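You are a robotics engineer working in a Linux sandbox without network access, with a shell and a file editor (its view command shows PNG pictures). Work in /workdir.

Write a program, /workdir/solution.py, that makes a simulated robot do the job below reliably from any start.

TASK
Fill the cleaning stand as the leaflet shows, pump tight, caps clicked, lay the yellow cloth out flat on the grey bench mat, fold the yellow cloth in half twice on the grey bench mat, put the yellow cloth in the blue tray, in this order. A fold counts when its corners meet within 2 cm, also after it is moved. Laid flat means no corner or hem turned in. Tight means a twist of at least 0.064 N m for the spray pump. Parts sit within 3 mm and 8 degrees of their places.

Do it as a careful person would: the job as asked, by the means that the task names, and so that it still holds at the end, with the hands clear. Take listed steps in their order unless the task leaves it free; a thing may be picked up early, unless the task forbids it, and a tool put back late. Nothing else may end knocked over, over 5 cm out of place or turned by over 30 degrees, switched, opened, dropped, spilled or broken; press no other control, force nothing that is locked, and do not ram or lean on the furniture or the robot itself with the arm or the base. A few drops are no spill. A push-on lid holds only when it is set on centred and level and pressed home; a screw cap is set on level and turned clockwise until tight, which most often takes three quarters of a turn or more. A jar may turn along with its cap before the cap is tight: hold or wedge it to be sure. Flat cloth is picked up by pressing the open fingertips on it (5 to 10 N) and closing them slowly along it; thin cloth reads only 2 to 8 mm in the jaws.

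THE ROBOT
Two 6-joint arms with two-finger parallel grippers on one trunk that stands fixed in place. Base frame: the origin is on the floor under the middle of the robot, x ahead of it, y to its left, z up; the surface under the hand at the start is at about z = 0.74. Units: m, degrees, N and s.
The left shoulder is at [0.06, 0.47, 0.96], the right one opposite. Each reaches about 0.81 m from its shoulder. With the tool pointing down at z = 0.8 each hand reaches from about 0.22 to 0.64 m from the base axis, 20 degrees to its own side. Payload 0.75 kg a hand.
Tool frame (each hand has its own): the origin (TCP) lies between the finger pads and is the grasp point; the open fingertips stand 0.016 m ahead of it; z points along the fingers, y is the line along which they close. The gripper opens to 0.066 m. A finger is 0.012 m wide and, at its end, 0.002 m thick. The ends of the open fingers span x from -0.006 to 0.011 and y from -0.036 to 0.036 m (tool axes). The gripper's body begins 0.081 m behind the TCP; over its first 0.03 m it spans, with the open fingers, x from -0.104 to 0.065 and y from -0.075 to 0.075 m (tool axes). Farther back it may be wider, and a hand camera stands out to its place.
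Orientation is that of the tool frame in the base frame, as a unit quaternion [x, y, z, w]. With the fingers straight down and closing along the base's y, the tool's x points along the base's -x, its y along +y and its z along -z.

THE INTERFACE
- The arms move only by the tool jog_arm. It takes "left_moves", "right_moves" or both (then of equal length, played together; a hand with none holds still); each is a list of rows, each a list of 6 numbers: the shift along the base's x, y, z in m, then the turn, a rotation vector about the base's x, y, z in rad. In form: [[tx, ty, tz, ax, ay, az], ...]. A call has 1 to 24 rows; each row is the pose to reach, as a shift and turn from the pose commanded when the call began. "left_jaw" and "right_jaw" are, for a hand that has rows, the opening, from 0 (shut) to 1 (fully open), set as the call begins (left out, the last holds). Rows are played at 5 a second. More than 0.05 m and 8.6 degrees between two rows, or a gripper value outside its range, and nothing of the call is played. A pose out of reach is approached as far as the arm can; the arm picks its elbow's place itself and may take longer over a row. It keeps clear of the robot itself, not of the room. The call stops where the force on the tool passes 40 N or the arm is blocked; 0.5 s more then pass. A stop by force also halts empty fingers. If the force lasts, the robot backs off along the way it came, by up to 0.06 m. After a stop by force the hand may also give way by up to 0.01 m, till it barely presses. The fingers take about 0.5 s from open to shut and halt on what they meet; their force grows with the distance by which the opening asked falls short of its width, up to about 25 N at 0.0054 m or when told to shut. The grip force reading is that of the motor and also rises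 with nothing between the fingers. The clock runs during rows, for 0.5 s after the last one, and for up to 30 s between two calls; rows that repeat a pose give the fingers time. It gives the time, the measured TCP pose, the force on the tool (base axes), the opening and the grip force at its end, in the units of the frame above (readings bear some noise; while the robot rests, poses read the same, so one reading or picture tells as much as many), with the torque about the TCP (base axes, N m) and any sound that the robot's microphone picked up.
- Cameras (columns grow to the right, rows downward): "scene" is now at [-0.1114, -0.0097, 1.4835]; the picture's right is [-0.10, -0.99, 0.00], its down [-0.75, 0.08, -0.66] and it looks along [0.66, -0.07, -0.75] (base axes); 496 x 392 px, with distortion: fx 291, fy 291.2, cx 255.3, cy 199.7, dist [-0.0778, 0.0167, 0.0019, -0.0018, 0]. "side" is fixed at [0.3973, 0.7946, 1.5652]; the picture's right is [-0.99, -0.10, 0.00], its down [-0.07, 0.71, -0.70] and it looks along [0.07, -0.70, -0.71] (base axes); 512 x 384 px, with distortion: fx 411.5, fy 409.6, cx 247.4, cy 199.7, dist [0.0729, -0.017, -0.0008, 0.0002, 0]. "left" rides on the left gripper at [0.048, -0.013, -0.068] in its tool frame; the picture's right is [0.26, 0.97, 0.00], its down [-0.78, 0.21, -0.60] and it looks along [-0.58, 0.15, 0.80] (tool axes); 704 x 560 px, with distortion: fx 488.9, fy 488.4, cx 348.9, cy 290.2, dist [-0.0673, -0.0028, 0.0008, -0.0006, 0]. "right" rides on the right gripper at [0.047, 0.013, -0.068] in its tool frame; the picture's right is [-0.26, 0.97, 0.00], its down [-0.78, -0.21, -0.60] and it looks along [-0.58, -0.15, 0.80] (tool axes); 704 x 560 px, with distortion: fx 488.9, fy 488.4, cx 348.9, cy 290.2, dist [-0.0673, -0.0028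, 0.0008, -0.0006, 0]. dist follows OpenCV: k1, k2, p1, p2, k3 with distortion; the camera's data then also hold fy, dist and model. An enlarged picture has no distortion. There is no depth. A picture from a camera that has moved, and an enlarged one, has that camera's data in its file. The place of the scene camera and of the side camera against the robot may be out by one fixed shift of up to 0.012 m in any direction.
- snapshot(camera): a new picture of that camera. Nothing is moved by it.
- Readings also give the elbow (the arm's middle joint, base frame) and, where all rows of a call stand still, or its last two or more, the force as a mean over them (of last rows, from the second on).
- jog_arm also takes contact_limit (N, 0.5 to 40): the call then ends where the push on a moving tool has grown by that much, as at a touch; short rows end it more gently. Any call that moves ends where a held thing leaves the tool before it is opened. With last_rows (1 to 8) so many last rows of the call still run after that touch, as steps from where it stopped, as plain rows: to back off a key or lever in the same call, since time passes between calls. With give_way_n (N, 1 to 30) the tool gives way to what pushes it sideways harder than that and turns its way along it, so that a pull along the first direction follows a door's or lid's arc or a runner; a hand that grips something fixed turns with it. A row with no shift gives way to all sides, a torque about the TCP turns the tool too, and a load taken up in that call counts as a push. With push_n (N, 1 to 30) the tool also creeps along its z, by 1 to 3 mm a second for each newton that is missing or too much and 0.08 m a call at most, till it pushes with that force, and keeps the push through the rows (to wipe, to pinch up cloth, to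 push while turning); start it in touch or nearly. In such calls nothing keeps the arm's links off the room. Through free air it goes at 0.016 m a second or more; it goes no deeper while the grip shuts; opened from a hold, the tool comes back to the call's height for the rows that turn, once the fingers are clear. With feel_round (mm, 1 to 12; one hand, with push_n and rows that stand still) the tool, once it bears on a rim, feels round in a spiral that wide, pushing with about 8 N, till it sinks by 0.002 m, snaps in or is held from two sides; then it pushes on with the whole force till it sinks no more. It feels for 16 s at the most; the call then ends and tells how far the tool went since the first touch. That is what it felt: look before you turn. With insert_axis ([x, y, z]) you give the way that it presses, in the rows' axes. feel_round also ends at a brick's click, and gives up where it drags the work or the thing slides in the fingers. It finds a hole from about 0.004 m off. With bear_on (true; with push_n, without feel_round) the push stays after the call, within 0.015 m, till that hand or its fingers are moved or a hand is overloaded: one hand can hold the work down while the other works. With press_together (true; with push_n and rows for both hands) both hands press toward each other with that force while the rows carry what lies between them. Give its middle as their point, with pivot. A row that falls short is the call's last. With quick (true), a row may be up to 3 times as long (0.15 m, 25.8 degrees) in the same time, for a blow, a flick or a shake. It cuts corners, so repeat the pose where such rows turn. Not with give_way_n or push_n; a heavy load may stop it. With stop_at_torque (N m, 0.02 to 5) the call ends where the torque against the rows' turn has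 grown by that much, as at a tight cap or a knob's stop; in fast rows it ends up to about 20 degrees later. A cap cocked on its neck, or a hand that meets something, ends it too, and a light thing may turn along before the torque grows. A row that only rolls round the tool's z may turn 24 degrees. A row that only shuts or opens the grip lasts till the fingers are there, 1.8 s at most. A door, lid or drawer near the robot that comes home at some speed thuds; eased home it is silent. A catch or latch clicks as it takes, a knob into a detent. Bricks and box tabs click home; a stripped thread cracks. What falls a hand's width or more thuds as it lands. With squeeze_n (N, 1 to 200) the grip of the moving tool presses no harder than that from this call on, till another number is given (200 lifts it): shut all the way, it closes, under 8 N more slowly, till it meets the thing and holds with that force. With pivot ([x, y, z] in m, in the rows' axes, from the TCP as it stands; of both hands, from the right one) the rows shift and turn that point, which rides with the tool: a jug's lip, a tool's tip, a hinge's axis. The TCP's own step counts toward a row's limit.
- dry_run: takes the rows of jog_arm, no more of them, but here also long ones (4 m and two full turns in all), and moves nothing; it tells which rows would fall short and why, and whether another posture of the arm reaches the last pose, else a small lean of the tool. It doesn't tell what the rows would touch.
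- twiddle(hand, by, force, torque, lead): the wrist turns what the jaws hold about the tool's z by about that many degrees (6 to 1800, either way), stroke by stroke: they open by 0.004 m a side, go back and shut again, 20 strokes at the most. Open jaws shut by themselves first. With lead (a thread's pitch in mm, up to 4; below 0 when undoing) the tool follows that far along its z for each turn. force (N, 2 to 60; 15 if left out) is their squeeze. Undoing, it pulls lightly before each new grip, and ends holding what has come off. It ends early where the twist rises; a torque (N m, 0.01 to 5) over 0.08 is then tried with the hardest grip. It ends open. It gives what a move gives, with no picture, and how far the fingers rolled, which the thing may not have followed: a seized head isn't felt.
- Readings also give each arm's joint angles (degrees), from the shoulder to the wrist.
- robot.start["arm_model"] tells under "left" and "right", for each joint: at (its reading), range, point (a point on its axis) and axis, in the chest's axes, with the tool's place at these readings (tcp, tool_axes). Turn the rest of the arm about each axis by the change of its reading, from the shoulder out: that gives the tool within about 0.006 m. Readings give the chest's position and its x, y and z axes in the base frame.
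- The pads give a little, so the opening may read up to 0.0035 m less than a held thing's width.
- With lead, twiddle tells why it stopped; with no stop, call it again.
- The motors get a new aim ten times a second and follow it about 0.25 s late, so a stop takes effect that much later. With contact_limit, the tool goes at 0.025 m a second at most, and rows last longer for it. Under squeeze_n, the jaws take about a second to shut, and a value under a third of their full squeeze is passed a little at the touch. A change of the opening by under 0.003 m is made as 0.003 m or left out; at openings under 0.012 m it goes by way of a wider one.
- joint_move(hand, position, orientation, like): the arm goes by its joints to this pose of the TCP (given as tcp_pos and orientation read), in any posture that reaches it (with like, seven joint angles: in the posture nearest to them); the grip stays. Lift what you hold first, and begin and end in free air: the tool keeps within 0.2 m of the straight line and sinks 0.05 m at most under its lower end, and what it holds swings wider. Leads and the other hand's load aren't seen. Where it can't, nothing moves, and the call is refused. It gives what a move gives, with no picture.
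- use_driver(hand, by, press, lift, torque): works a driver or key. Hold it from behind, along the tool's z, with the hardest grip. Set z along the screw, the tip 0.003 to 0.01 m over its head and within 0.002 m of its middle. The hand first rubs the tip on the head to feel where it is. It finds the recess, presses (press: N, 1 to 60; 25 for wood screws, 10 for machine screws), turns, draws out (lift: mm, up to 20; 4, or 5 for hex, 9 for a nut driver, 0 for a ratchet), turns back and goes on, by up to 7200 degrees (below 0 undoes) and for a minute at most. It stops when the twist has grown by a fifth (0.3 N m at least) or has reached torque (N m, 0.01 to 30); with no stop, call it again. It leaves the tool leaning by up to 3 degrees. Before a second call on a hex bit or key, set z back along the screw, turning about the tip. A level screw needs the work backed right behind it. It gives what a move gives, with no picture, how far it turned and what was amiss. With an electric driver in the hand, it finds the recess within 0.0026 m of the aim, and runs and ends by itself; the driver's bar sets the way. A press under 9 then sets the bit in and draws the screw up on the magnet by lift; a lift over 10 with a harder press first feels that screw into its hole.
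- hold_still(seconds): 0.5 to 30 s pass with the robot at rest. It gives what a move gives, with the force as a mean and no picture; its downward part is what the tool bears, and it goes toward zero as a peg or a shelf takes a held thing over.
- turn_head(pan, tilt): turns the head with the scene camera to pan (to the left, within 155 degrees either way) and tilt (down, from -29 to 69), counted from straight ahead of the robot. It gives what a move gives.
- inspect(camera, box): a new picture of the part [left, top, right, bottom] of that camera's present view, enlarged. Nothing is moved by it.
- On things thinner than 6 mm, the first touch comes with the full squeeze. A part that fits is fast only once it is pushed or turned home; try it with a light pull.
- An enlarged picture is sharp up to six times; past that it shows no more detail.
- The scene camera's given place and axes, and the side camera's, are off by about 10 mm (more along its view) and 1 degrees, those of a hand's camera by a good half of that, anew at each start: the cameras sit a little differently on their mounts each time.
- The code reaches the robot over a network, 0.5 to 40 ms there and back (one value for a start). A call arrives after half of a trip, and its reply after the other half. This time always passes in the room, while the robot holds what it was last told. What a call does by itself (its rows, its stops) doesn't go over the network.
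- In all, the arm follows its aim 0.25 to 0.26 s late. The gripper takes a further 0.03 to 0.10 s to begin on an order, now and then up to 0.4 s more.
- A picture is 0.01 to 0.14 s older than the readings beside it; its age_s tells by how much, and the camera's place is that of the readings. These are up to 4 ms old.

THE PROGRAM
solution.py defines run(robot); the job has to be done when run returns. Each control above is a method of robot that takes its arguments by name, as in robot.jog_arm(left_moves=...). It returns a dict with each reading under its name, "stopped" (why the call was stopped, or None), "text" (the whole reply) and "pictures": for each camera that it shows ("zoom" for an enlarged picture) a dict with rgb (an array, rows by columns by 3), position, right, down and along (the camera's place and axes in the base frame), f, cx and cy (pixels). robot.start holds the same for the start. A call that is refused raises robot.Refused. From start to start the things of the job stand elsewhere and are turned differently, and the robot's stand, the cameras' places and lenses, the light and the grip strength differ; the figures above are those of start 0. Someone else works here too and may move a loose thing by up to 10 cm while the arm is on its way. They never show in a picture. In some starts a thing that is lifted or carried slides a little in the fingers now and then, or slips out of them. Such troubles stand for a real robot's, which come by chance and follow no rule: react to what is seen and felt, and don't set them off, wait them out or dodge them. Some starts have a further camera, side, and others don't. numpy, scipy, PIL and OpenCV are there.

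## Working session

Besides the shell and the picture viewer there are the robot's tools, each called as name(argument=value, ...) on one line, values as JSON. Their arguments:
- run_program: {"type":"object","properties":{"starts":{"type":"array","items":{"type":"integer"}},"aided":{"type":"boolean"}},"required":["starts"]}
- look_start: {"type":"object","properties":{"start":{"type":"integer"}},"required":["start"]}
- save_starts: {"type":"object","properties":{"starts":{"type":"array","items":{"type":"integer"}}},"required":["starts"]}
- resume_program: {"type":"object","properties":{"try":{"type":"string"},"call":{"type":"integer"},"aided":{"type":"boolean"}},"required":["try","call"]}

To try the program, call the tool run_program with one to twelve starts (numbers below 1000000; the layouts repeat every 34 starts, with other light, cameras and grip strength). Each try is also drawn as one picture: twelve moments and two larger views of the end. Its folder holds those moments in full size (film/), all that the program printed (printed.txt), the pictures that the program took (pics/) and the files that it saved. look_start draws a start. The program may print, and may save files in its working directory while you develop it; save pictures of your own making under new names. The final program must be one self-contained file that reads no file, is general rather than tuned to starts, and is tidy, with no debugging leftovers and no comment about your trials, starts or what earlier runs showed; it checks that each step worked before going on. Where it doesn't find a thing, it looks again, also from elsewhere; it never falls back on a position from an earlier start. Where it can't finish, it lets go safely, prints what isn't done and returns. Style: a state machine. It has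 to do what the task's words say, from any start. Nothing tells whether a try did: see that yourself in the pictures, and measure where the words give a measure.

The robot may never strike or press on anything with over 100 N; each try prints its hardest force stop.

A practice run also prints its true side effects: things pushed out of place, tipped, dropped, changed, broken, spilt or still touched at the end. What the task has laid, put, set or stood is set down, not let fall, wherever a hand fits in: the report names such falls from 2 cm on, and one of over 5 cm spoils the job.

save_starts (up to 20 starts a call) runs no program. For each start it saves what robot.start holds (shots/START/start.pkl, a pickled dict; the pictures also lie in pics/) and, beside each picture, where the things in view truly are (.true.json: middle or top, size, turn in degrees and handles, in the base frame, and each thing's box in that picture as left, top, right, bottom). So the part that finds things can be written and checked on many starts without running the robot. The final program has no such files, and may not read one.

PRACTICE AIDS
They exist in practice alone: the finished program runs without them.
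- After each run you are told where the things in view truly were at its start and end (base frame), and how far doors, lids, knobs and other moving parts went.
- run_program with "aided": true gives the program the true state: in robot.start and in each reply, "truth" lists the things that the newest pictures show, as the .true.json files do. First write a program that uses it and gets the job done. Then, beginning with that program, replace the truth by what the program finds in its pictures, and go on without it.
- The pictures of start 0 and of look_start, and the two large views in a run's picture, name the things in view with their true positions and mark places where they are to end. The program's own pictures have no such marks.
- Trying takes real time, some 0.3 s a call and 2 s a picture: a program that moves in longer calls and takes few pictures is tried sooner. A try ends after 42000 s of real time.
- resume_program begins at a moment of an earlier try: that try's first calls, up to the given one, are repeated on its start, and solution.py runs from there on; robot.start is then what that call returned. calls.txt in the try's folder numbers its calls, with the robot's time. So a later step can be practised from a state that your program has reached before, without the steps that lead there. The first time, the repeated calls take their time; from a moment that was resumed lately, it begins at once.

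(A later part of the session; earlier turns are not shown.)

```bash
cd /workdir; cat parts/p00_base.py parts/p10_kin.py parts/p20_body.py
```

```text
"""Fill the cleaning stand, then flatten, fold and put away the yellow cloth.

The program calibrates both arms and the cameras against each other, finds every thing by
fitting its shape to the pictures, and works through the job as a state machine in which
each state checks its own result. Lengths are in metres, angles in radians.
"""
import itertools

import cv2
import numpy as np
from scipy import ndimage
from scipy.optimize import least_squares
from scipy.spatial import cKDTree
from scipy.spatial.transform import Rotation

MM = 1e-3
DEG = np.pi / 180
UP = np.array([0.0, 0.0, 1.0])
TABLE = 0.74
HANDS = ("left", "right")


class Trouble(Exception):
    """A step did not work out; the state machine looks again and retries it."""


def note(*words):
    """Report progress."""
    print(*words)


# ---------------------------------------------------------------- geometry

def unit(v):
    v = np.asarray(v, float)
    return v / np.maximum(np.linalg.norm(v, axis=-1, keepdims=True), 1e-12)


def length(v):
    return np.linalg.norm(v, axis=-1)


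def wrap(angle):
    return (angle + np.pi) % (2 * np.pi) - np.pi


def heading(angle):
    return np.array([np.cos(angle), np.sin(angle), 0.0])


def bearing(v):
    return np.arctan2(v[1], v[0])


def at_height(point, z):
    return np.array([point[0], point[1], z])


def rot_y(a):
    c, s = np.cos(a), np.sin(a)
    return np.array([[c, 0, s], [0, 1, 0], [-s, 0, c]])


def rot_z(a):
    c, s = np.cos(a), np.sin(a)
    return np.array([[c, -s, 0], [s, c, 0], [0, 0, 1]])


def turn(rotvec):
    return cv2.Rodrigues(np.asarray(rotvec, float))[0]


def rotvec_of(matrix):
    return Rotation.from_matrix(matrix).as_rotvec()


def turn_between(a, b):
    """The shortest rotation that takes direction a to direction b."""
    axis = np.cross(a, b)
    return turn(unit(axis) * np.arctan2(length(axis), np.dot(a, b)))


def angle_between(a, b):
    return np.arctan2(length(np.cross(a, b)), np.dot(a, b))


def across(axis):
    """Two unit vectors at right angles to the axis and to each other."""
    first = unit(np.cross(axis, UP if abs(axis[2]) < 0.9 else [1.0, 0.0, 0.0]))
    return first, np.cross(axis, first)


def frame_along(way):
    return np.c_[(*across(unit(way)), unit(way))]


def tool_down(yaw, tilt=0.0):
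    """Fingers down, leaning by tilt toward the heading yaw, along which the camera looks."""
    return rot_z(yaw) @ rot_y(-tilt) @ np.diag([-1.0, 1.0, -1.0])


class Pose:
    """A place p and the axes R, as columns."""

    def __init__(self, p, R):
        self.p = np.array(p, float)
        self.R = np.array(R, float)

    def __mul__(self, other):
        return Pose(self.p + self.R @ other.p, self.R @ other.R)

    def inverse(self):
        return Pose(-self.R.T @ self.p, self.R.T)

    def world(self, points):
        return np.asarray(points) @ self.R.T + self.p

    def local(self, points):
        return (np.asarray(points) - self.p) @ self.R

    def shifted(self, shift):
        return Pose(self.p + shift, self.R)

    def nudged(self, six):
        """Shifted and turned along its own axes."""
        return self * Pose(six[:3], turn(six[3:]))

    def offset_to(self, other):
        """The shift and the rotation vector that lead to the other pose, in base axes."""
        return np.r_[other.p - self.p, rotvec_of(other.R @ self.R.T)]

    def toward(self, other, share):
        step = self.offset_to(other) * share
        return Pose(self.p + step[:3], turn(step[3:]) @ self.R)


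# ---------------------------------------------------------------- pictures

class View:
    """A picture with the camera that took it: its lens, its pose, and the reading that this is based on."""

    def __init__(self, picture, camera, basis, pose):
        self.rgb, self.camera, self.basis, self.pose = picture["rgb"], camera, basis, pose
        self.postures = {}
        self.focal = np.array([picture["f"], picture.get("fy", picture["f"])], float)
        self.centre = np.array([picture["cx"], picture["cy"]], float)
        self.dist = np.array(picture.get("dist", np.zeros(5)), float)
        self.size = np.array(self.rgb.shape[1::-1])
        self.hidden = np.zeros(self.rgb.shape[:2], bool)
        self.cache = {}

    def project(self, points):
        local = self.pose.local(points)
        flat = local[..., :2] / np.maximum(local[..., 2:], 1e-5)
        if self.dist.any():
            k1, k2, p1, p2, k3 = self.dist
            near = np.clip(flat, -1.1, 1.1)
            x, y = near[..., 0], near[..., 1]
            r2 = x * x + y * y
            gain = r2 * (k1 + r2 * (k2 + r2 * k3))
            flat = flat + np.stack([x * gain + 2 * p1 * x * y + p2 * (r2 + 2 * x * x),
                                    y * gain + 2 * p2 * x * y + p1 * (r2 + 2 * y * y)], -1)
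        return flat * self.focal + self.centre

    def undistort(self, pixels):
        flat = (np.asarray(pixels, float) - self.centre) / self.focal
        if not self.dist.any() or not flat.size:
            return flat
        return cv2.undistortPointsIter(flat.reshape(-1, 1, 2), np.eye(3), self.dist, None, None,
                                       (3, 12, 1e-7)).reshape(flat.shape)

    def rays(self, pixels):
        flat = self.undistort(pixels)
        return unit(np.concatenate([flat, np.ones_like(flat[..., :1])], -1) @ self.pose.R.T)

    def on_level(self, pixels, z):
        """Where the rays through these pixels meet the height z."""
        rays = self.rays(pixels)
        return self.pose.p + rays * ((z - self.pose.p[2]) / rays[..., 2])[..., None]

    def shows(self, pixels, margin=0):
        """Which pixels lie in the picture and are not hidden by the robot."""
        inside = ((pixels >= margin) & (pixels <= self.size - 1 - margin)).all(-1)
        return inside & ~self.pick(self.hidden, pixels)

    def pick(self, image, pixels):
        at = np.clip(np.rint(pixels), 0, self.size - 1).astype(int)
        return image[at[..., 1], at[..., 0]]

    def pixel_size(self, point):
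        return length(point - self.pose.p) / self.focal[0]


def sample(image, pixels):
    """The image's values at an array (rows, columns, 2) of places between pixels."""
    at = np.ascontiguousarray(pixels, np.float32)
    return cv2.remap(image, at, None, cv2.INTER_LINEAR, borderMode=cv2.BORDER_REPLICATE)


def given_pose(picture):
    u, _, v = np.linalg.svd(np.c_[picture["right"], picture["down"], picture["along"]])
    return Pose(picture["position"], u @ v)


# ---------------------------------------------------------------- the arms' build

SHOULDER = {"left": np.array([0.06, 0.47, 0.96]), "right": np.array([0.06, -0.47, 0.96])}
UPPER_ARM, FOREARM, WRIST_TO_TCP = 0.30585, 0.3, 0.2
ELBOW_CRANK = 11.23 * DEG
JAW_SPAN = 0.066
CAMERA_MOUNT = {
    "left": Pose([0.0476, -0.0126, -0.0685], turn(np.array([-31.15, -23.96, 72.43]) * DEG)),
    "right": Pose([0.0476, 0.0126, -0.0683], turn(np.array([-25.63, -33.39, 100.81]) * DEG)),
}


def chain(hand, q):
    """The elbow, the wrist, the tool's pose and the joints' axes at the joint angles q."""
    waist = rot_z(q[0])
    upper = waist @ rot_y(q[1])
    fore = upper @ rot_y(q[2])
    rolled = fore @ rot_z(q[3])
    tool = rolled @ rot_y(q[4]) @ rot_z(q[5])
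    elbow = SHOULDER[hand] + upper[:, 2] * UPPER_ARM
    wrist = elbow + fore[:, 2] * FOREARM
    axes = np.array([UP, waist[:, 1], waist[:, 1], fore[:, 2], rolled[:, 1], tool[:, 2]])
    return elbow, wrist, Pose(wrist + tool[:, 2] * WRIST_TO_TCP, tool), axes


def forward(hand, q):
    return chain(hand, q)[2]


def jacobian(hand, q):
    elbow, wrist, tool, axes = chain(hand, q)
    pivots = np.array([SHOULDER[hand], SHOULDER[hand], elbow, wrist, wrist, wrist])
    return np.r_[np.cross(axes, tool.p - pivots).T, axes.T]


def inverse(hand, pose):
    """Joint angles for a tool pose, elbow up; the arm is straight where it falls short."""
    to_wrist = pose.p - pose.R[:, 2] * WRIST_TO_TCP - SHOULDER[hand]
    cosine = (to_wrist @ to_wrist - UPPER_ARM ** 2 - FOREARM ** 2) / (2 * UPPER_ARM * FOREARM)
    elbow = np.arccos(min(1.0, max(-1.0, cosine)))
    waist = bearing(to_wrist)
    shoulder = (np.arctan2(np.hypot(*to_wrist[:2]), to_wrist[2])
                - np.arctan2(FOREARM * np.sin(elbow), UPPER_ARM + FOREARM * np.cos(elbow)))
    m = (rot_z(waist) @ rot_y(shoulder + elbow)).T @ pose.R
    return np.array([waist, shoulder, elbow, np.arctan2(m[1, 2], m[0, 2]),
                     np.arccos(min(1.0, max(-1.0, m[2, 2]))), np.arctan2(m[2, 1], -m[2, 0])])


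def read_joints(hand, reply):
    """The motors' angles, from the joint readings and the tool pose reading together."""
    a = np.array(reply[hand + "_joint angles"]) * DEG
    side = -1 if hand == "left" else 1
    q = np.array([side * a[0], a[1] + ELBOW_CRANK, a[3] - ELBOW_CRANK, side * a[4], a[5], side * a[6]])
    read = Pose(reply[hand + "_tcp_pos"], Rotation.from_quat(reply[hand + "_orientation"]).as_matrix())
    weights = np.repeat([1 / (0.25 * MM), 1 / (0.06 * DEG)], 3)
    rows = np.r_[jacobian(hand, q) * weights[:, None], np.eye(6) / (0.03 * DEG)]
    misses = np.r_[forward(hand, q).offset_to(read) * weights, np.zeros(6)]
    return q + np.linalg.lstsq(rows, misses, rcond=None)[0]


# ---------------------------------------------------------------- the gripper's bulk

FINGER_SECTIONS = np.array([[16.3, -2, 9, 2], [-10, -11.5, 13, 14.5], [-45, -24, 19, 26], [-77, -22, 18, 22]]) * MM
GRIPPER_BOXES = np.array([[[-28, 28], [-75, 75], [-108, -77]], [[-108, -28], [-22, 22], [-135, -98]],
                          [[28, 66], [-27, 27], [-92, -67]], [[-38, 38], [-38, 38], [-228, -108]]]) * MM
FINGERTIP = np.array([0.0035, 0.0, 0.016])


def finger_pieces(width):
    """Both fingers as lists of eight corners, in the tool's axes."""
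    return [np.array([[x, side * (width / 2 + y), z] for z, *xs, thick in FINGER_SECTIONS[k:k + 2]
                      for x in xs for y in (0, thick)]) for k in range(3) for side in (-1, 1)]


def body_pieces():
    return [np.array(list(itertools.product(*box))) for box in GRIPPER_BOXES]


def skin(corners, spacing):
    """Points all over the surface of a piece with eight corners."""
    cube = corners.reshape(2, 2, 2, 3)
    shares = [np.linspace(0, 1, int(length(np.diff(cube, axis=k)).max() / spacing) + 2) for k in range(3)]
    grid = np.stack(np.meshgrid(*shares, indexing="ij"), -1).reshape(-1, 3)
    grid = grid[((grid == 0) | (grid == 1)).any(1)]
    weights = np.stack([1 - grid, grid], -1)
    return np.einsum("ni,nj,nk,ijkc->nc", weights[:, 0], weights[:, 1], weights[:, 2], cube)


BODY_SKIN = np.concatenate([skin(piece, 0.02) for piece in body_pieces()])
FINGER_SKIN = np.concatenate([skin(piece, 0.007 + 0.002 * k) for k, piece in enumerate(finger_pieces(0.002))])


def finger_skin(width):
    return FINGER_SKIN + np.outer(np.sign(FINGER_SKIN[:, 1]), [0, width / 2 - 0.001, 0])


def link_piece(start, end, radius):
    first, second = across(unit(end - start))
    return np.array([p + radius * (a * first + b * second) for p in (start, end) for a in (-1, 1) for b in (-1, 1)])


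FOREARM_SKIN = skin(link_piece(np.zeros(3), UP * FOREARM, 0.034), 0.05)


def arm_pieces(hand, q, width):
    """The fingers, the gripper's body, the forearm and the upper arm, in base axes."""
    elbow, wrist, tool, _ = chain(hand, q)
    return ([tool.world(piece) for piece in finger_pieces(width) + body_pieces()]
            + [link_piece(elbow, wrist, 0.036), link_piece(SHOULDER[hand], elbow, 0.05)])


def arm_skin(hand, pose, width):
    """Points on the fingers, then on the gripper's body and the forearm, with the tool at this pose."""
    elbow, wrist, _, _ = chain(hand, inverse(hand, pose))
    return np.r_[pose.world(np.r_[finger_skin(width), BODY_SKIN]), Pose(wrist, frame_along(elbow - wrist)).world(FOREARM_SKIN)]


def hide_pieces(view, pieces):
    """Mark the pixels that these convex pieces cover."""
    cover = np.zeros(view.hidden.shape, np.uint8)
    for piece in pieces:
        local = view.pose.local(skin(piece, 0.03))
        local = local[unit(local)[:, 2] > 0.25]
        if len(local) > 2:
            cv2.fillConvexPoly(cover, cv2.convexHull(np.rint(view.project(view.pose.world(local))).astype(np.int32)), 1)
    view.hidden = cv2.dilate(cover, np.ones((5, 5), np.uint8)) > 0


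def within_reach(hand, pose, bend=16 * DEG):
    """Whether the joints can take the tool there, with some room to their limits."""
    q = inverse(hand, pose)
    return (q[1] < 79 * DEG and bend < q[2] < 150 * DEG and abs(q[3]) < 150 * DEG
            and 10 * DEG < q[4] < 120 * DEG and abs(q[5]) < 166 * DEG)


def fingertip_drop(R, width):
    """How far the fingertips reach below the TCP."""
    return -(np.concatenate(finger_pieces(width)[:2]) @ R[2]).min()
```

```bash
cd /workdir; cat parts/p40_arm.py
```

```text
# ---------------------------------------------------------------- moving the arms

ROW_SHIFT, ROW_TURN, MOST_ROWS = 0.048, 8.3 * DEG, 24
FEELING = {"push_n", "contact_limit", "stop_at_torque"}


def straight(hand, start, end, step):
    """Poses on the straight way, turning the way round that the wrist can go."""
    move = start.offset_to(end)
    if length(move[3:]) > 1.5:
        halfway = forward(hand, (inverse(hand, start) + inverse(hand, end)) / 2).R
        move[3:] = min(move[3:], move[3:] - 2 * np.pi * unit(move[3:]),
                       key=lambda way: length(rotvec_of(turn(way / 2) @ start.R @ halfway.T)))
    return [Pose(start.p + move[:3] * s, turn(move[3:] * s) @ start.R) for s in eased(move, step)]


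def by_joints(hand, start, end, step):
    """Poses on the way on which all joints turn evenly."""
    first, last = inverse(hand, start), inverse(hand, end)
    move = np.r_[start.offset_to(end)[:3], (last - first)[3:] * 1.2]
    return [forward(hand, first + (last - first) * s) for s in eased(move, step)]


def eased(move, step):
    """The shares of a move that its rows reach; a fast move ends on a short row."""
    rows = max(length(move[:3]) / step, length(move[3:]) / (7.5 * DEG))
    count = max(1, int(np.ceil(rows)))
    shares = np.arange(1, count + 1) / count
    return np.r_[shares[:-1], 1 - 0.2 / count, 1] if rows > 0.5 and step > 0.015 else shares


class Arm:
    """One arm: where it truly is, and how far its soft, rubbing joints have to be led."""

    def __init__(self, hand, calibration, reply):
        self.hand = hand
        self.calibration = calibration
        self.read(reply)
        self.aim = self.q.copy()
        self.lean, self.trim = np.zeros(6), np.zeros(6)
        self.anchored = False

    def read(self, reply):
        self.q = read_joints(self.hand, reply)
        self.width = reply[self.hand + "_grip_width"]

    @property
    def pose(self):
        return forward(self.hand, self.q + self.calibration.offsets(self.hand))

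    def give(self, q):
        """How far each joint sags under its aim, and the half width of its friction band."""
        _, wrist, tool, axes = chain(self.hand, q)
        lever = (length((wrist - SHOULDER[self.hand])[:2]) + length((tool.p - SHOULDER[self.hand])[:2])) / 2
        hanging = -np.cross(axes[3:5], tool.p - wrist)[:, 2]
        sag = np.array([0, 3.0 * lever - 0.15, 0.4, 1.7 * hanging[0], 1.7 * hanging[1] - 0.05, 0])
        band = np.array([0.2, 0.45 + 1.6 * lever, 0.5, 0.35, 0.3, 0.3])
        return sag * DEG, band * DEG

    def aims_along(self, poses):
        """Joint aims that lead the true tool through the poses."""
        aims, place = [], self.q.copy()
        for pose in poses:
            q = inverse(self.hand, pose) - self.calibration.offsets(self.hand)
            sag, band = self.give(q)
            moves = np.abs(q - place) > 0.25 * DEG
            self.lean = np.where(moves, np.sign(q - place), self.lean * [0.5, 1, 0.8, 0.5, 0.5, 0.5])
            place = np.where(moves, q, place)
            aims.append(q - sag + self.lean * band + self.trim)
        return aims

    def correction(self, point, shift):
        """The joint steps that shift a point of the tool; the shoulder, which rubs most, is left alone."""
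        pose, slopes = self.pose, jacobian(self.hand, self.q)
        at_point = slopes[:3] + np.cross(slopes[3:].T, pose.R @ point).T
        weights = np.array([1, 1, 0.15]) / MM
        rows = np.r_[at_point * weights[:, None], slopes[3:] / (1.5 * DEG), np.diag([0.1, 30, 0.5, 0.3, 0.3, 0.3]) / DEG]
        return np.linalg.lstsq(rows, np.r_[shift * weights, np.zeros(9)], rcond=None)[0]


class Cell:
    """The robot with both arms and its cameras."""

    def __init__(self, robot):
        self.robot = robot
        self.calibration = Calibration()
        self.arms = {hand: Arm(hand, self.calibration, robot.start) for hand in HANDS}
        self.lens = dict(robot.start["pictures"])
        self.heard = ""

    def call(self, control, **arguments):
        try:
            reply = getattr(self.robot, control)(**arguments)
        except self.robot.Refused as refusal:
            raise Trouble(f"{control} was refused: {refusal}") from refusal
        for arm in self.arms.values():
            if arm.hand + "_tcp_pos" in reply:
                arm.read(reply)
        self.heard += reply["text"]
        return reply

    def anchor(self, hand, pose):
        """Go there by the joints, through free air; afterwards the commanded pose is known."""
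        arm = self.arms[hand]
        arm.trim = np.zeros(6)
        aim = arm.aims_along([pose])[-1]
        commanded = forward(hand, aim)
        self.call("joint_move", hand=hand, position=commanded.p.tolist(),
                  orientation=Rotation.from_matrix(commanded.R).as_quat().tolist())
        arm.aim, arm.anchored = aim, True

    def play(self, aims, jaws=None, **options):
        """Send joint aims, a list for each hand, as rows; returns why the robot stopped, if it did."""
        count = max(len(own) for own in aims.values())
        rows = {hand: [self.arms[hand].aim] for hand in aims}
        for k in range(count):
            ends = {hand: own[min(k, len(own) - 1)] for hand, own in aims.items()}
            steps = [forward(hand, rows[hand][-1]).offset_to(forward(hand, ends[hand])) for hand in aims]
            parts = int(max(max(length(s[:3]) / ROW_SHIFT, length(s[3:]) / ROW_TURN) for s in steps)) + 1
            for hand in aims:
                rows[hand] += list(np.linspace(rows[hand][-1], ends[hand], parts + 1)[1:])
        pending = {hand: own[1:] for hand, own in rows.items()}
        stopped = None
        while any(pending.values()) and not stopped:
            arguments = dict(options)
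            for hand in aims:
                arm, batch = self.arms[hand], pending[hand][:MOST_ROWS]
                start = forward(hand, arm.aim)
                arguments[hand + "_moves"] = [start.offset_to(forward(hand, aim)).tolist() for aim in batch]
                if jaws and hand in jaws:
                    arguments[hand + "_jaw"] = float(np.clip(jaws[hand] / JAW_SPAN, 0, 1))
                arm.aim, pending[hand] = batch[-1], pending[hand][MOST_ROWS:]
            stopped = self.call("jog_arm", **arguments)["stopped"]
        if stopped or "push_n" in options:
            for hand in aims:
                self.lose_anchor(hand)
        return stopped

    def lose_anchor(self, hand):
        """The robot has changed the arm's aim by itself, to about where the arm is."""
        arm = self.arms[hand]
        arm.aim, arm.anchored, arm.trim = arm.q.copy(), False, np.zeros(6)

    def follow(self, paths, jaws=None, **options):
        """Lead the hands through lists of true poses."""
        stopped = self.play({hand: self.arms[hand].aims_along(path) for hand, path in paths.items()}, jaws, **options)
        if stopped:
            raise Trouble("the move was stopped: " + stopped)

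    def move(self, hand, pose, step=0.04, jaw=None, **options):
        self.move_both({hand: pose}, step, None if jaw is None else {hand: jaw}, **options)

    def move_both(self, poses, step=0.04, jaws=None, **options):
        self.follow({hand: straight(hand, self.arms[hand].pose, pose, step) for hand, pose in poses.items()}, jaws, **options)

    def settle(self, hand, pose, point, within=0.6 * MM):
        """Trim the joints till that point of the tool stands over its place at the pose."""
        arm = self.arms[hand]
        for gain in (0.9, 0.6, 0.45, 0.4):
            miss = (pose.world(point) - arm.pose.world(point)) * [1, 1, 0]
            if length(miss) < within:
                return
            step = gain * arm.correction(point, miss)
            arm.trim = arm.trim + step
            self.play({hand: [arm.aim + step]})

    def stay(self, hand, rows=1, jaw=None, **options):
        """Stand still while the fingers or the robot's own feeling work."""
        return self.play({hand: [self.arms[hand].aim] * rows}, None if jaw is None else {hand: jaw}, **options)

    def view(self, camera, around=None, margin=0.0):
        """A new picture, or the part of it around some points, enlarged, with a margin in metres."""
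        if around is None:
            picture = self.lens[camera] = self.call("snapshot", camera=camera)["pictures"][camera]
        else:
            whole, points = self.placed(camera, self.lens[camera]), np.reshape(around, (-1, 3))
            pixels = whole.project(points)
            half = np.ptp(pixels, axis=0) / 2 + margin / whole.pixel_size(points.mean(0))
            half = whole.size * np.clip((half / whole.size).max(), 1 / 12, 0.5)
            middle = np.clip((pixels.min(0) + pixels.max(0)) / 2, half, whole.size - half)
            box = np.rint(np.r_[middle - half, middle + half]).astype(int).tolist()
            picture = self.call("inspect", camera=camera, box=box)["pictures"]["zoom"]
        view = self.placed(camera, picture)
        view.postures = {hand: (arm.q, arm.width) for hand, arm in self.arms.items()}
        self.hide_arms(view)
        return view

    def placed(self, camera, picture):
        basis = given_pose(picture) if camera == "scene" else self.arms[camera].q
        return View(picture, camera, basis, self.calibration.camera_pose(camera, basis))

    def hide_arms(self, view):
        pieces = []
        for hand, (q, width) in view.postures.items():
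            pieces += arm_pieces(hand, q + self.calibration.offsets(hand), width)[:6 if hand == view.camera else None]
        hide_pieces(view, pieces)


def looking_at(hand, place, yaw, target):
    """The tool pose at this place whose camera has the target between and above the fingers."""
    pose = Pose(place, tool_down(yaw))
    for _ in range(3):
        camera = pose * CAMERA_MOUNT[hand]
        pose.R = turn_between(camera.R @ unit([0, -0.08, 1]), unit(target - camera.p)) @ pose.R
    return pose
```

```bash
cd /workdir; cat parts/p55_things.py parts/p65_bench.py parts/p70_plan.py
```

```text
# ---------------------------------------------------------------- the things of the job

class Rest:
    """A way in which a thing may rest on the table, with the spots of colour that it then shows.

    A spot is (x, y, z, radius, colour) in mm, before the thing is turned to one of its yaws; the
    radius brings the spot round to the side that faces the camera. Blanks are spots just beside
    the thing, which lack its first colour.
    """

    def __init__(self, pose, spots, blanks, yaws=(0,)):
        self.pose, self.spots, self.yaws = pose, spots, np.array(yaws) * DEG
        self.blanks = [(x, y, *spots[0][2:]) for x, y in blanks]


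def around(reach):
    return [(reach, 0), (-reach, 0), (0, reach), (0, -reach)]


def standing(shape, bands, foot=0):
    spots = [(0, 0, foot + z, radius, colour) for radius, z, colour in bands]
    return Rest(Pose(UP * foot * MM, np.eye(3)), spots, around(shape.radius / MM + 12))


def in_block(shape, bands):
    return standing(shape, bands, HOLE_FLOOR / MM)


def upside_down(shape, bands):
    return Rest(Pose(UP * shape.height, rot_y(np.pi)), standing(shape, bands).spots, around(shape.radius / MM + 12))


def lying(shape, bands, pitch=0):
    R = rot_y((90 + pitch) * DEG)
    lowest = (shape.profile[:, 1] * R[2, 2] - shape.profile[:, 0] * np.cos(pitch * DEG)).min()
    pose = Pose([-bands[0][1] * MM, 0, -lowest], R)
    spots = [(*(pose.world(UP * z * MM) / MM), 0, colour) for _, z, colour in bands]
    return Rest(pose, spots, around(shape.radius / MM + 12)[2:], range(0, 360, 10))


def head_down(shape, bands):
    return lying(shape, bands, 4)


class Part:
    """A loose part: its shape, its bands of colour as (radius, height, colour), and its rests, the likeliest first.

    Each grip is (height on the part, distance ahead of the TCP) in mm; only the first serves for mounting it.
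    """

    def __init__(self, shape, bands, rests, grips, squeeze):
        self.shape, self.bands, self.squeeze = shape, bands, squeeze
        self.rests = [rest(shape, bands) for rest in rests]
        self.grips = np.array(grips) * MM
        self.skin = shape.skin()


class Grip:
    """A hold on a part, with the fingers leaning off its axis; held is the part's pose in the tool's axes."""

    def __init__(self, name, lean, height, ahead):
        self.name, self.part, self.height = name, PARTS[name], height
        self.width = 2 * self.part.shape.radius_at(height)
        self.pad = np.array([0.003, 0, ahead])
        R = rot_y(np.pi + lean)
        self.held = Pose(self.pad - R[:, 2] * height, R)

    def opening(self, gap):
        return min(self.width + gap, JAW_SPAN)


HOLE_FLOOR = 4 * MM
PARTS = {
    "dust blower": Part(
        Turned([(14.3, 0), (14.8, 1), (14.8, 21.4), (20, 32.4), (22.8, 43.6), (21.8, 55.4), (15.6, 67.4),
                (6.4, 76.5), (5.4, 78.4), (4.7, 86.1), (2.4, 92.2), (1.6, 118)], [(5.4, 78.4)]),
        [(22, 48, "orange"), (14.8, 12, "orange"), (12, 70, "orange"), (4, 86, "dark")],
        (standing, lying), grips=[(46, 7)], squeeze=10),
    "dust brush": Part(
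        Turned([(6.7, 0), (6.7, 84.4), (8.3, 99.4), (8, 106.2), (4.2, 110)], [(6.7, 70), (6.7, 84.4)]),
        [(6.7, 40, "red"), (6.7, 60, "red"), (8, 98, "dark")],
        (in_block, lying), grips=[(60, 6)], squeeze=18),
    "green cap": Part(
        Turned([(12.6, 0), (12.6, 15), (11.8, 16)], [(11.8, 16)], 1.5),
        [(0, 15, "green"), (12.6, 7, "green")],
        (standing, lying, upside_down), grips=[(9.5, 11)], squeeze=20),
    "blue cap": Part(
        Turned([(11, 0), (11, 19.1), (9.5, 21.5)], [(9.5, 21.5)], 1.5),
        [(0, 20, "blue"), (11, 9, "blue")],
        (standing, lying, upside_down), grips=[(12.5, 10)], squeeze=20),
    "spray bottle": Part(
        Turned([(15.8, 0), (16.8, 1), (16.8, 61.2), (16.6, 63.6), (14.4, 68.4), (8.5, 71.8), (8.5, 81.6)],
               [(16.8, 25.4), (16.8, 59.2), (6.2, 81.6)]),
        [(16.8, 34, "navy"), (16.8, 52, "navy"), (13, 69, "white")],
        (standing, lying), grips=[(48, 5)], squeeze=15),
    "spray pump": Part(
        Turned([(1.3, 0), (1.3, 45), (3.6, 48.5), (3.6, 58.5), (11.2, 58.5), (11.2, 70.5), (9, 72), (9, 76),
                (6.6, 76.5), (6.6, 88.5)], spacing=1.5),
        [(11.2, 65, "dark"), (6.6, 85, "white"), (1.3, 25, "white")],
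        (head_down,), grips=[(64.5, 10), (84, 12.5)], squeeze=20),
    "swab tube": Part(
        Turned([(11.7, 0), (12.2, 0.7), (12.2, 66.8), (10.8, 67.8), (10.8, 75)], [(12.2, 29.2), (12.2, 59)]),
        [(0, 75, "white"), (12.2, 14, "dim")],
        (standing, lying), grips=[(52, 6)], squeeze=15),
}

# Where each part goes, in the leaflet's order: on what, how high on it, and the height of the rim that it passes.
MOUNTS = {"spray bottle": ("stand", 4, 26.5), "spray pump": ("spray bottle", 14, 81.6),
          "blue cap": ("spray pump", 70.5, 88.5), "dust brush": ("stand", 4, 26.5), "swab tube": ("stand", 4, 26.5),
          "green cap": ("swab tube", 64, 75), "dust blower": ("stand", 4, 26.5)}
HOLES = {"spray bottle": (-62.3, 4.4, 17.5), "dust brush": (-14, 4.4, 7.2),
         "swab tube": (22, 4.4, 12.4), "dust blower": (68.2, 4.4, 15.3)}
UNTURNED = Pose(np.zeros(3), np.eye(3))
FIXTURES = {
    "stand": (Slab((200, 67, 26.5), 5, list(HOLES.values())),
              Rest(UNTURNED, [(x, y, 26, 0, "dark") for x in range(-90, 91, 36) for y in (-20, 0, 25)],
                   [(x, y) for x in (-80, 0, 80) for y in (-70, 45)] + [(x, y) for x in (-114, 114) for y in (-15, 15)],
                   range(-126, -53, 3))),
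    "block": (Slab((110, 48, 24), 4),
              Rest(UNTURNED, [(x, y, 22, 0, "wood") for x in (-46, 0, 46) for y in (-16, 16)],
                   [(x, y) for x in (-40, 40) for y in (-50, 50)] + [(-70, 0), (70, 0)], range(-180, 0, 5))),
    "tray": (Slab((210, 210, 22), 14, spacing=6),
             Rest(UNTURNED, [(x, y, 14, 0, "blue") for x in (-88, 0, 88) for y in (-88, 0, 88)],
                  around(124), range(-45, 45, 5))),
}
POST, POST_PLACE = Turned([(11, 0), (11, 64)]), np.array([30, 0, 0]) * MM
LEAFLET, LEAFLET_LEAN = Slab((282, 420, 4), 0, spacing=12), 20 * DEG


# ---------------------------------------------------------------- the bench

PARKED = {"left": Pose([0.22, 0.56, 1.05], tool_down(0)), "right": Pose([0.24, -0.52, 1.05], tool_down(0))}
# Viewpoints round the stand: x from the stand, y, z and the hand's yaw in degrees.
VIEWPOINTS = {"left": [(-0.20, 0.46, 0.97, -50), (-0.30, 0.34, 1.03, -80), (-0.26, 0.17, 0.96, -5),
                       (-0.08, 0.10, 0.96, 60), (-0.07, 0.34, 0.99, -55)],
              "right": [(-0.07, -0.12, 0.96, 40), (-0.08, -0.12, 1.08, 120), (-0.07, -0.30, 0.96, 120),
                        (-0.23, -0.30, 1.02, 30), (-0.29, -0.14, 0.98, 70)]}


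class Bench:
    """Where the things on the bench are, and how much room there is between them."""

    def __init__(self, cell):
        self.cell = cell
        self.things = {}
        self.mounted = set()
        self.mat = np.ones(CELLS.shape[:2], bool)
        self.heap = np.zeros(CELLS.shape[:2])

    def survey(self):
        """Look round the stand with all cameras, calibrate them, and find everything."""
        cell = self.cell
        cell.call("turn_head", pan=3, tilt=50)
        wide = cell.view("scene")
        guesses = likely_poses(FIXTURES["stand"][1], [wide], find_mat([wide]), 1)
        if not guesses:
            raise Trouble("the stand is not in sight")
        stand = guesses[0][1].p + UP * 0.03
        views = [cell.view("scene", stand + [-0.1, 0, 0], 0.27), cell.view("scene", stand + [0.1, -0.04, 0.08], 0.22)]
        for spots in zip(*VIEWPOINTS.values()):
            cell.move_both({hand: looking_at(hand, [stand[0] + x, y, z], yaw * DEG, stand + [0.02, 0, 0.02])
                            for hand, (x, y, z, yaw) in zip(VIEWPOINTS, spots)}, 0.045, dict.fromkeys(HANDS, JAW_SPAN))
            views += [cell.view(hand) for hand in HANDS]
        support = cell.calibration.solve(views)
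        cell.move_both(PARKED, 0.045)
        if any(sum(count >= 12 for view, count in zip(views, support) if view.camera == camera) < least
               for camera, least in (("scene", 1), ("left", 3), ("right", 3))):
            raise Trouble("the cameras do not see enough of the same features")
        wide.pose = cell.calibration.camera_pose("scene", wide.basis)
        for view in views + [wide]:
            cell.hide_arms(view)
        self.mat = find_mat([wide])
        self.things = {"leaflet": find_leaflet(cell.calibration.landmarks, at_height(stand, TABLE), self.mat, wide)}
        views += self.overview()
        for name in list(FIXTURES) + list(PARTS):
            if not self.locate(name, views) and name in ("stand", "tray"):
                raise Trouble(f"the {name} is not in sight")

    def mat_point(self, ahead, right):
        """The point of the mat that far from its near left corner."""
        cells = CELLS[self.mat]
        return np.array([cells[:, 0].min() + ahead, cells[:, 1].max() - right, TABLE])

    def overview(self):
        """Enlarged pictures of the whole mat; they also tell where the cloth lies."""
        views = [self.cell.view("scene", self.mat_point(0.21, right), 0.2) for right in (0.19, 0.57)]
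        cloth = ndimage.binary_opening(votes(views, CELLS, 8, 0, "yellow") > 0.4)
        self.heap = np.minimum(0.006 * cloth + ndimage.distance_transform_edt(cloth) * CELL, 0.055)
        return views

    def open_cells(self, but):
        """The cells on and beside the mat on which no other thing is known to stand."""
        allowed = ndimage.binary_dilation(self.mat, iterations=4)
        for name, thing in self.things.items():
            if name == "leaflet":
                local = thing.pose.local(CELLS)
                allowed &= (local[..., 2] > 0) | (np.abs(local[..., 1]) > LEAFLET.size[1] / 2)
            elif name != but and {name, but} - {"block", "post", "dust brush"}:
                allowed &= thing.distance(CELLS + UP * 0.011) > 0.004
        return allowed

    def others(self, *but):
        return [thing for name, thing in self.things.items() if name not in but]

    def locate(self, name, views):
        """Search the views for a thing, in each way that it may rest; returns whether it was found."""
        shape, *rests = FIXTURES[name] if name in FIXTURES else (PARTS[name].shape, *PARTS[name].rests)
        allowed, matches = self.open_cells(name), []
        for rest in rests:
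            colour, edges, thing = search(shape, rest, views, allowed, self.others(name, "post"))
            if colour > 0.2 and edges > 0.33:
                matches.append((edges * colour ** 0.3, thing))
                if edges > 0.6:
                    break
        if not matches:
            self.things.pop(name, None)
            return False
        thing = self.things[name] = max(matches, key=lambda match: match[0])[1]
        if name == "dust brush" and "block" in self.things and "post" not in self.things:
            block = self.things["block"].pose.p
            self.things["post"] = Thing(POST, Pose(at_height(2 * block - thing.pose.p, TABLE), np.eye(3)))
        return True

    def refresh(self):
        """Check that the loose parts are where they were, and search for those that are not."""
        views = self.overview()
        for name in PARTS:
            if name in self.things and name not in self.mounted:
                share = colour_share(name, self.things[name], views, self.others())
                if share is not None and share < 0.3:
                    del self.things[name]
        for name in PARTS:
            if name not in self.things:
                self.locate(name, views)

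    def room(self, points, ignore=()):
        """How far each of the points keeps from the things."""
        room = np.maximum(points[:, 2] - TABLE - cell_values(self.heap, points), 0.004)
        room[cell_values(self.heap, points) == 0] = 1
        for name, thing in self.things.items():
            if name not in ignore:
                room = np.minimum(room, thing.distance(points))
        return room

    def arm_room(self, hand, pose, width, ignore=()):
        """How far the arm keeps from everything; the fingers may come nearer than the rest, and reach the table."""
        points = arm_skin(hand, pose, width)
        fingers, rest = points[:len(FINGER_SKIN)], points[len(FINGER_SKIN):]
        rest = rest[(rest[:, 2] < TABLE + 0.18) | (self.things["leaflet"].distance(rest) < 0.05)]
        room = min(self.room(fingers, ignore).min(), 3 * (fingers[:, 2].min() - TABLE) + 0.008)
        return min(room, self.room(rest, ignore).min() - 0.006, rest[:, 2].min() - TABLE - 0.01) if len(rest) else room


# ---------------------------------------------------------------- planning grips and routes

HOVER = Pose([0.018, 0, -0.06], np.eye(3))
PICKING_GAPS, LEAVING_GAPS = (0.02, 0.008), (0.009,)
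LEAST_ROOM, GOOD_ROOM = 0.0005, 0.012


def posture_cost(hand, pose):
    """How awkward the arm's posture is, counted like degrees of lean."""
    q = inverse(hand, pose) / DEG
    return abs(q[5]) / 20 + abs(q[3]) / 8 + max(0, 36 - q[2]) * 0.7 + max(0, q[4] - 105)


def pulled_in(hand, pose):
    """The pose, brought toward the shoulder if the arm falls short of it."""
    inward = unit((SHOULDER[hand] - pose.p) * [1, 1, 0])
    for shift in np.arange(0, 0.15, 0.005):
        if inverse(hand, pose.shifted(inward * shift))[2] > 20 * DEG:
            break
    return pose.shifted(inward * shift)


class Stance:
    """A tool pose round a part, with the gap that the open fingers leave, and what it costs."""

    def __init__(self, cost, tool=None, gap=0.0):
        self.cost, self.tool, self.gap = cost, tool, gap


class Transfer:
    """A way to take a part from one pose to another."""

    def __init__(self, cost, hand, grip, pick, place):
        self.cost, self.hand, self.grip, self.pick, self.place = cost + pick.cost + place.cost, hand, grip, pick, place


def grips_between(name, start, end, mounting):
    """The grips, with their costs, that may serve to take a part from one pose to the other."""
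    part, upright = PARTS[name], [abs(pose.R[2, 2]) > 0.7 for pose in (start, end)]
    if all(upright):
        leans = [(abs(lean) * (1 if lean >= 0 else 1.5), lean) for lean in range(-40, 41, 5)]
    elif any(upright):
        leans = [(abs(size - 46) + 12 * (lean > 0), lean) for size in range(38, 71, 8) for lean in (-size, size)]
    else:
        leans = [(abs(size - 90), lean) for size in (66, 90, 110) for lean in (-size, size)]
    grips = []
    for k, (height, ahead) in enumerate(part.grips[:1 if mounting else None]):
        if not all(upright):
            ahead = max(ahead, 0.018 - part.shape.radius_at(height))
        grips += [(cost + 15 * k, Grip(name, lean * DEG, height, ahead)) for cost, lean in leans]
    return sorted(grips, key=lambda pair: pair[0])


class Planner:
    """Finds grips and routes that the arms can reach and that keep clear of the things."""

    def __init__(self, bench):
        self.bench = bench

    def stance(self, hand, grip, pose, gaps, rise, worst=np.inf, base=None):
        """The best stance round the axis of a part at that pose, which has to go up or down by rise there."""
        if abs(pose.R[2, 2]) > 0.7:
            rolls = [(0, roll) for roll in np.arange(0, 360, 12) * DEG]
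        else:
            upward = bearing(pose.R.T @ UP * np.sign(-grip.held.R[2, 0]))
            rolls = [(abs(off) * 0.7, upward + off * DEG) for off in (-30, -15, 0, 15, 30)]
        tools = [(cost, pose * Pose(np.zeros(3), rot_z(roll)) * grip.held.inverse()) for cost, roll in rolls]
        tools = [(cost + posture_cost(hand, tool), tool) for cost, tool in tools if tool.R[2, 2] < -0.3 and all(
            within_reach(hand, near) for near in (tool, tool.shifted(UP * rise), tool * HOVER))]
        best, ignore = Stance(worst), [grip.name, base]
        for (cost, tool), gap in itertools.product(sorted(tools, key=lambda pair: pair[0]), gaps):
            cost += (gaps[0] - gap) / MM
            if cost < best.cost:
                room = GOOD_ROOM
                for near in (tool, tool.toward(tool * HOVER, 0.4), tool * HOVER, tool.shifted(UP * rise)):
                    room = room if room < LEAST_ROOM else min(room, self.bench.arm_room(hand, near, grip.opening(gap), ignore))
                cost += 30 * (1 - room / GOOD_ROOM) + 40 * (room < 0.003)
                if room >= LEAST_ROOM and cost < best.cost:
                    best = Stance(cost, tool, gap)
        return best

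    def transfer(self, name, start, end, rise, worst=np.inf):
        """The best single transfer of a part between two poses, or None; it has a rise where it is mounted."""
        best, base = None, MOUNTS[name][0] if rise and MOUNTS[name][0] in PARTS else None
        for (cost, grip), hand in itertools.product(grips_between(name, start, end, rise > 0), HANDS):
            limit = (best.cost if best else worst) - cost
            if limit > 0:
                place = self.stance(hand, grip, end, LEAVING_GAPS, rise + 0.025, limit, base)
                pick = place.tool and self.stance(hand, grip, start, PICKING_GAPS, 0.03, limit - place.cost)
                if pick and pick.tool:
                    best = Transfer(cost, hand, grip, pick, place)
        return best

    def free_spots(self, name):
        """Roomy places on the mat that both hands reach, the nearest to the stand first."""
        bench = self.bench
        cells = CELLS[::8, ::8][ndimage.binary_erosion(bench.mat & (bench.heap == 0), iterations=10)[::8, ::8]]
        cells = cells[(bench.room(cells + UP * 0.02, [name]) > 0.055) & (cells[:, 0] > 0.27)]
        far = np.max([length((cells - SHOULDER[hand])[:, :2]) for hand in HANDS], 0)
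        return cells[np.argsort(far + 0.3 * length(cells - bench.things["stand"].pose.p))]

    def relay(self, name, start, end, rise):
        """The first of two transfers by way of a free spot on the mat, or None."""
        rest, best = PARTS[name].rests[0 if name != "dust brush" else 1], None
        for spot in self.free_spots(name)[:40:4]:
            for yaw in rest.yaws[::4]:
                between = Pose(spot, rot_z(yaw)) * rest.pose
                second = self.transfer(name, between, end, rise, best.cost if best else np.inf)
                first = second and self.transfer(name, start, between, 0, best.cost - second.cost if best else np.inf)
                if first:
                    first.cost += second.cost
                    best = first
            if best and best.cost < 70:
                break
        return best

    def route(self, hand, start, goal, width, load=None, step=0.04):
        """Poses that go up as far as is needed, across, and down to the goal; load is the grip on a part."""
        cargo = load.held.world(load.part.skin) if load else np.zeros((0, 3))
        ignore, lowest = [load.name] if load else [], np.r_[cargo, finger_skin(width)]

        def room(pose):
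            own = self.bench.arm_room(hand, pose, width, ignore)
            return min(own, self.bench.room(pose.world(cargo), ignore).min(), pose.world(cargo)[:, 2].min() - TABLE) if load else own

        at_ends = [min(room(pose), 0.016) - 0.003 for pose in (start, goal)]
        for level in np.arange(0.02, 0.3, 0.02):
            tops = [pulled_in(hand, pose.shifted(UP * max(0, TABLE + level - pose.world(lowest)[:, 2].min())))
                    for pose in (start, goal)]
            if any(room(pose) < least for end, top, least in zip((start, goal), tops, at_ends)
                   for pose in straight(hand, end, top, 0.015)):
                continue
            for way in (straight, by_joints):
                probes = way(hand, *tops, 0.015)
                if all(within_reach(hand, pose, 10 * DEG) for pose in probes) and all(
                        room(pose) > min(0.016, *(least + 0.4 * length(pose.p - end.p) for end, least in zip((start, goal), at_ends)))
                        for pose in probes):
                    legs = [straight(hand, start, tops[0], 0.03), way(hand, *tops, step), straight(hand, tops[1], goal, 0.03)]
                    return [leg for leg, (a, b) in zip(legs, ((start, tops[0]), tops, (tops[1], goal)))
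                            if leg is legs[1] or length(a.p - b.p) > 0.002]
        raise Trouble(f"the {hand} hand finds no clear route")
```

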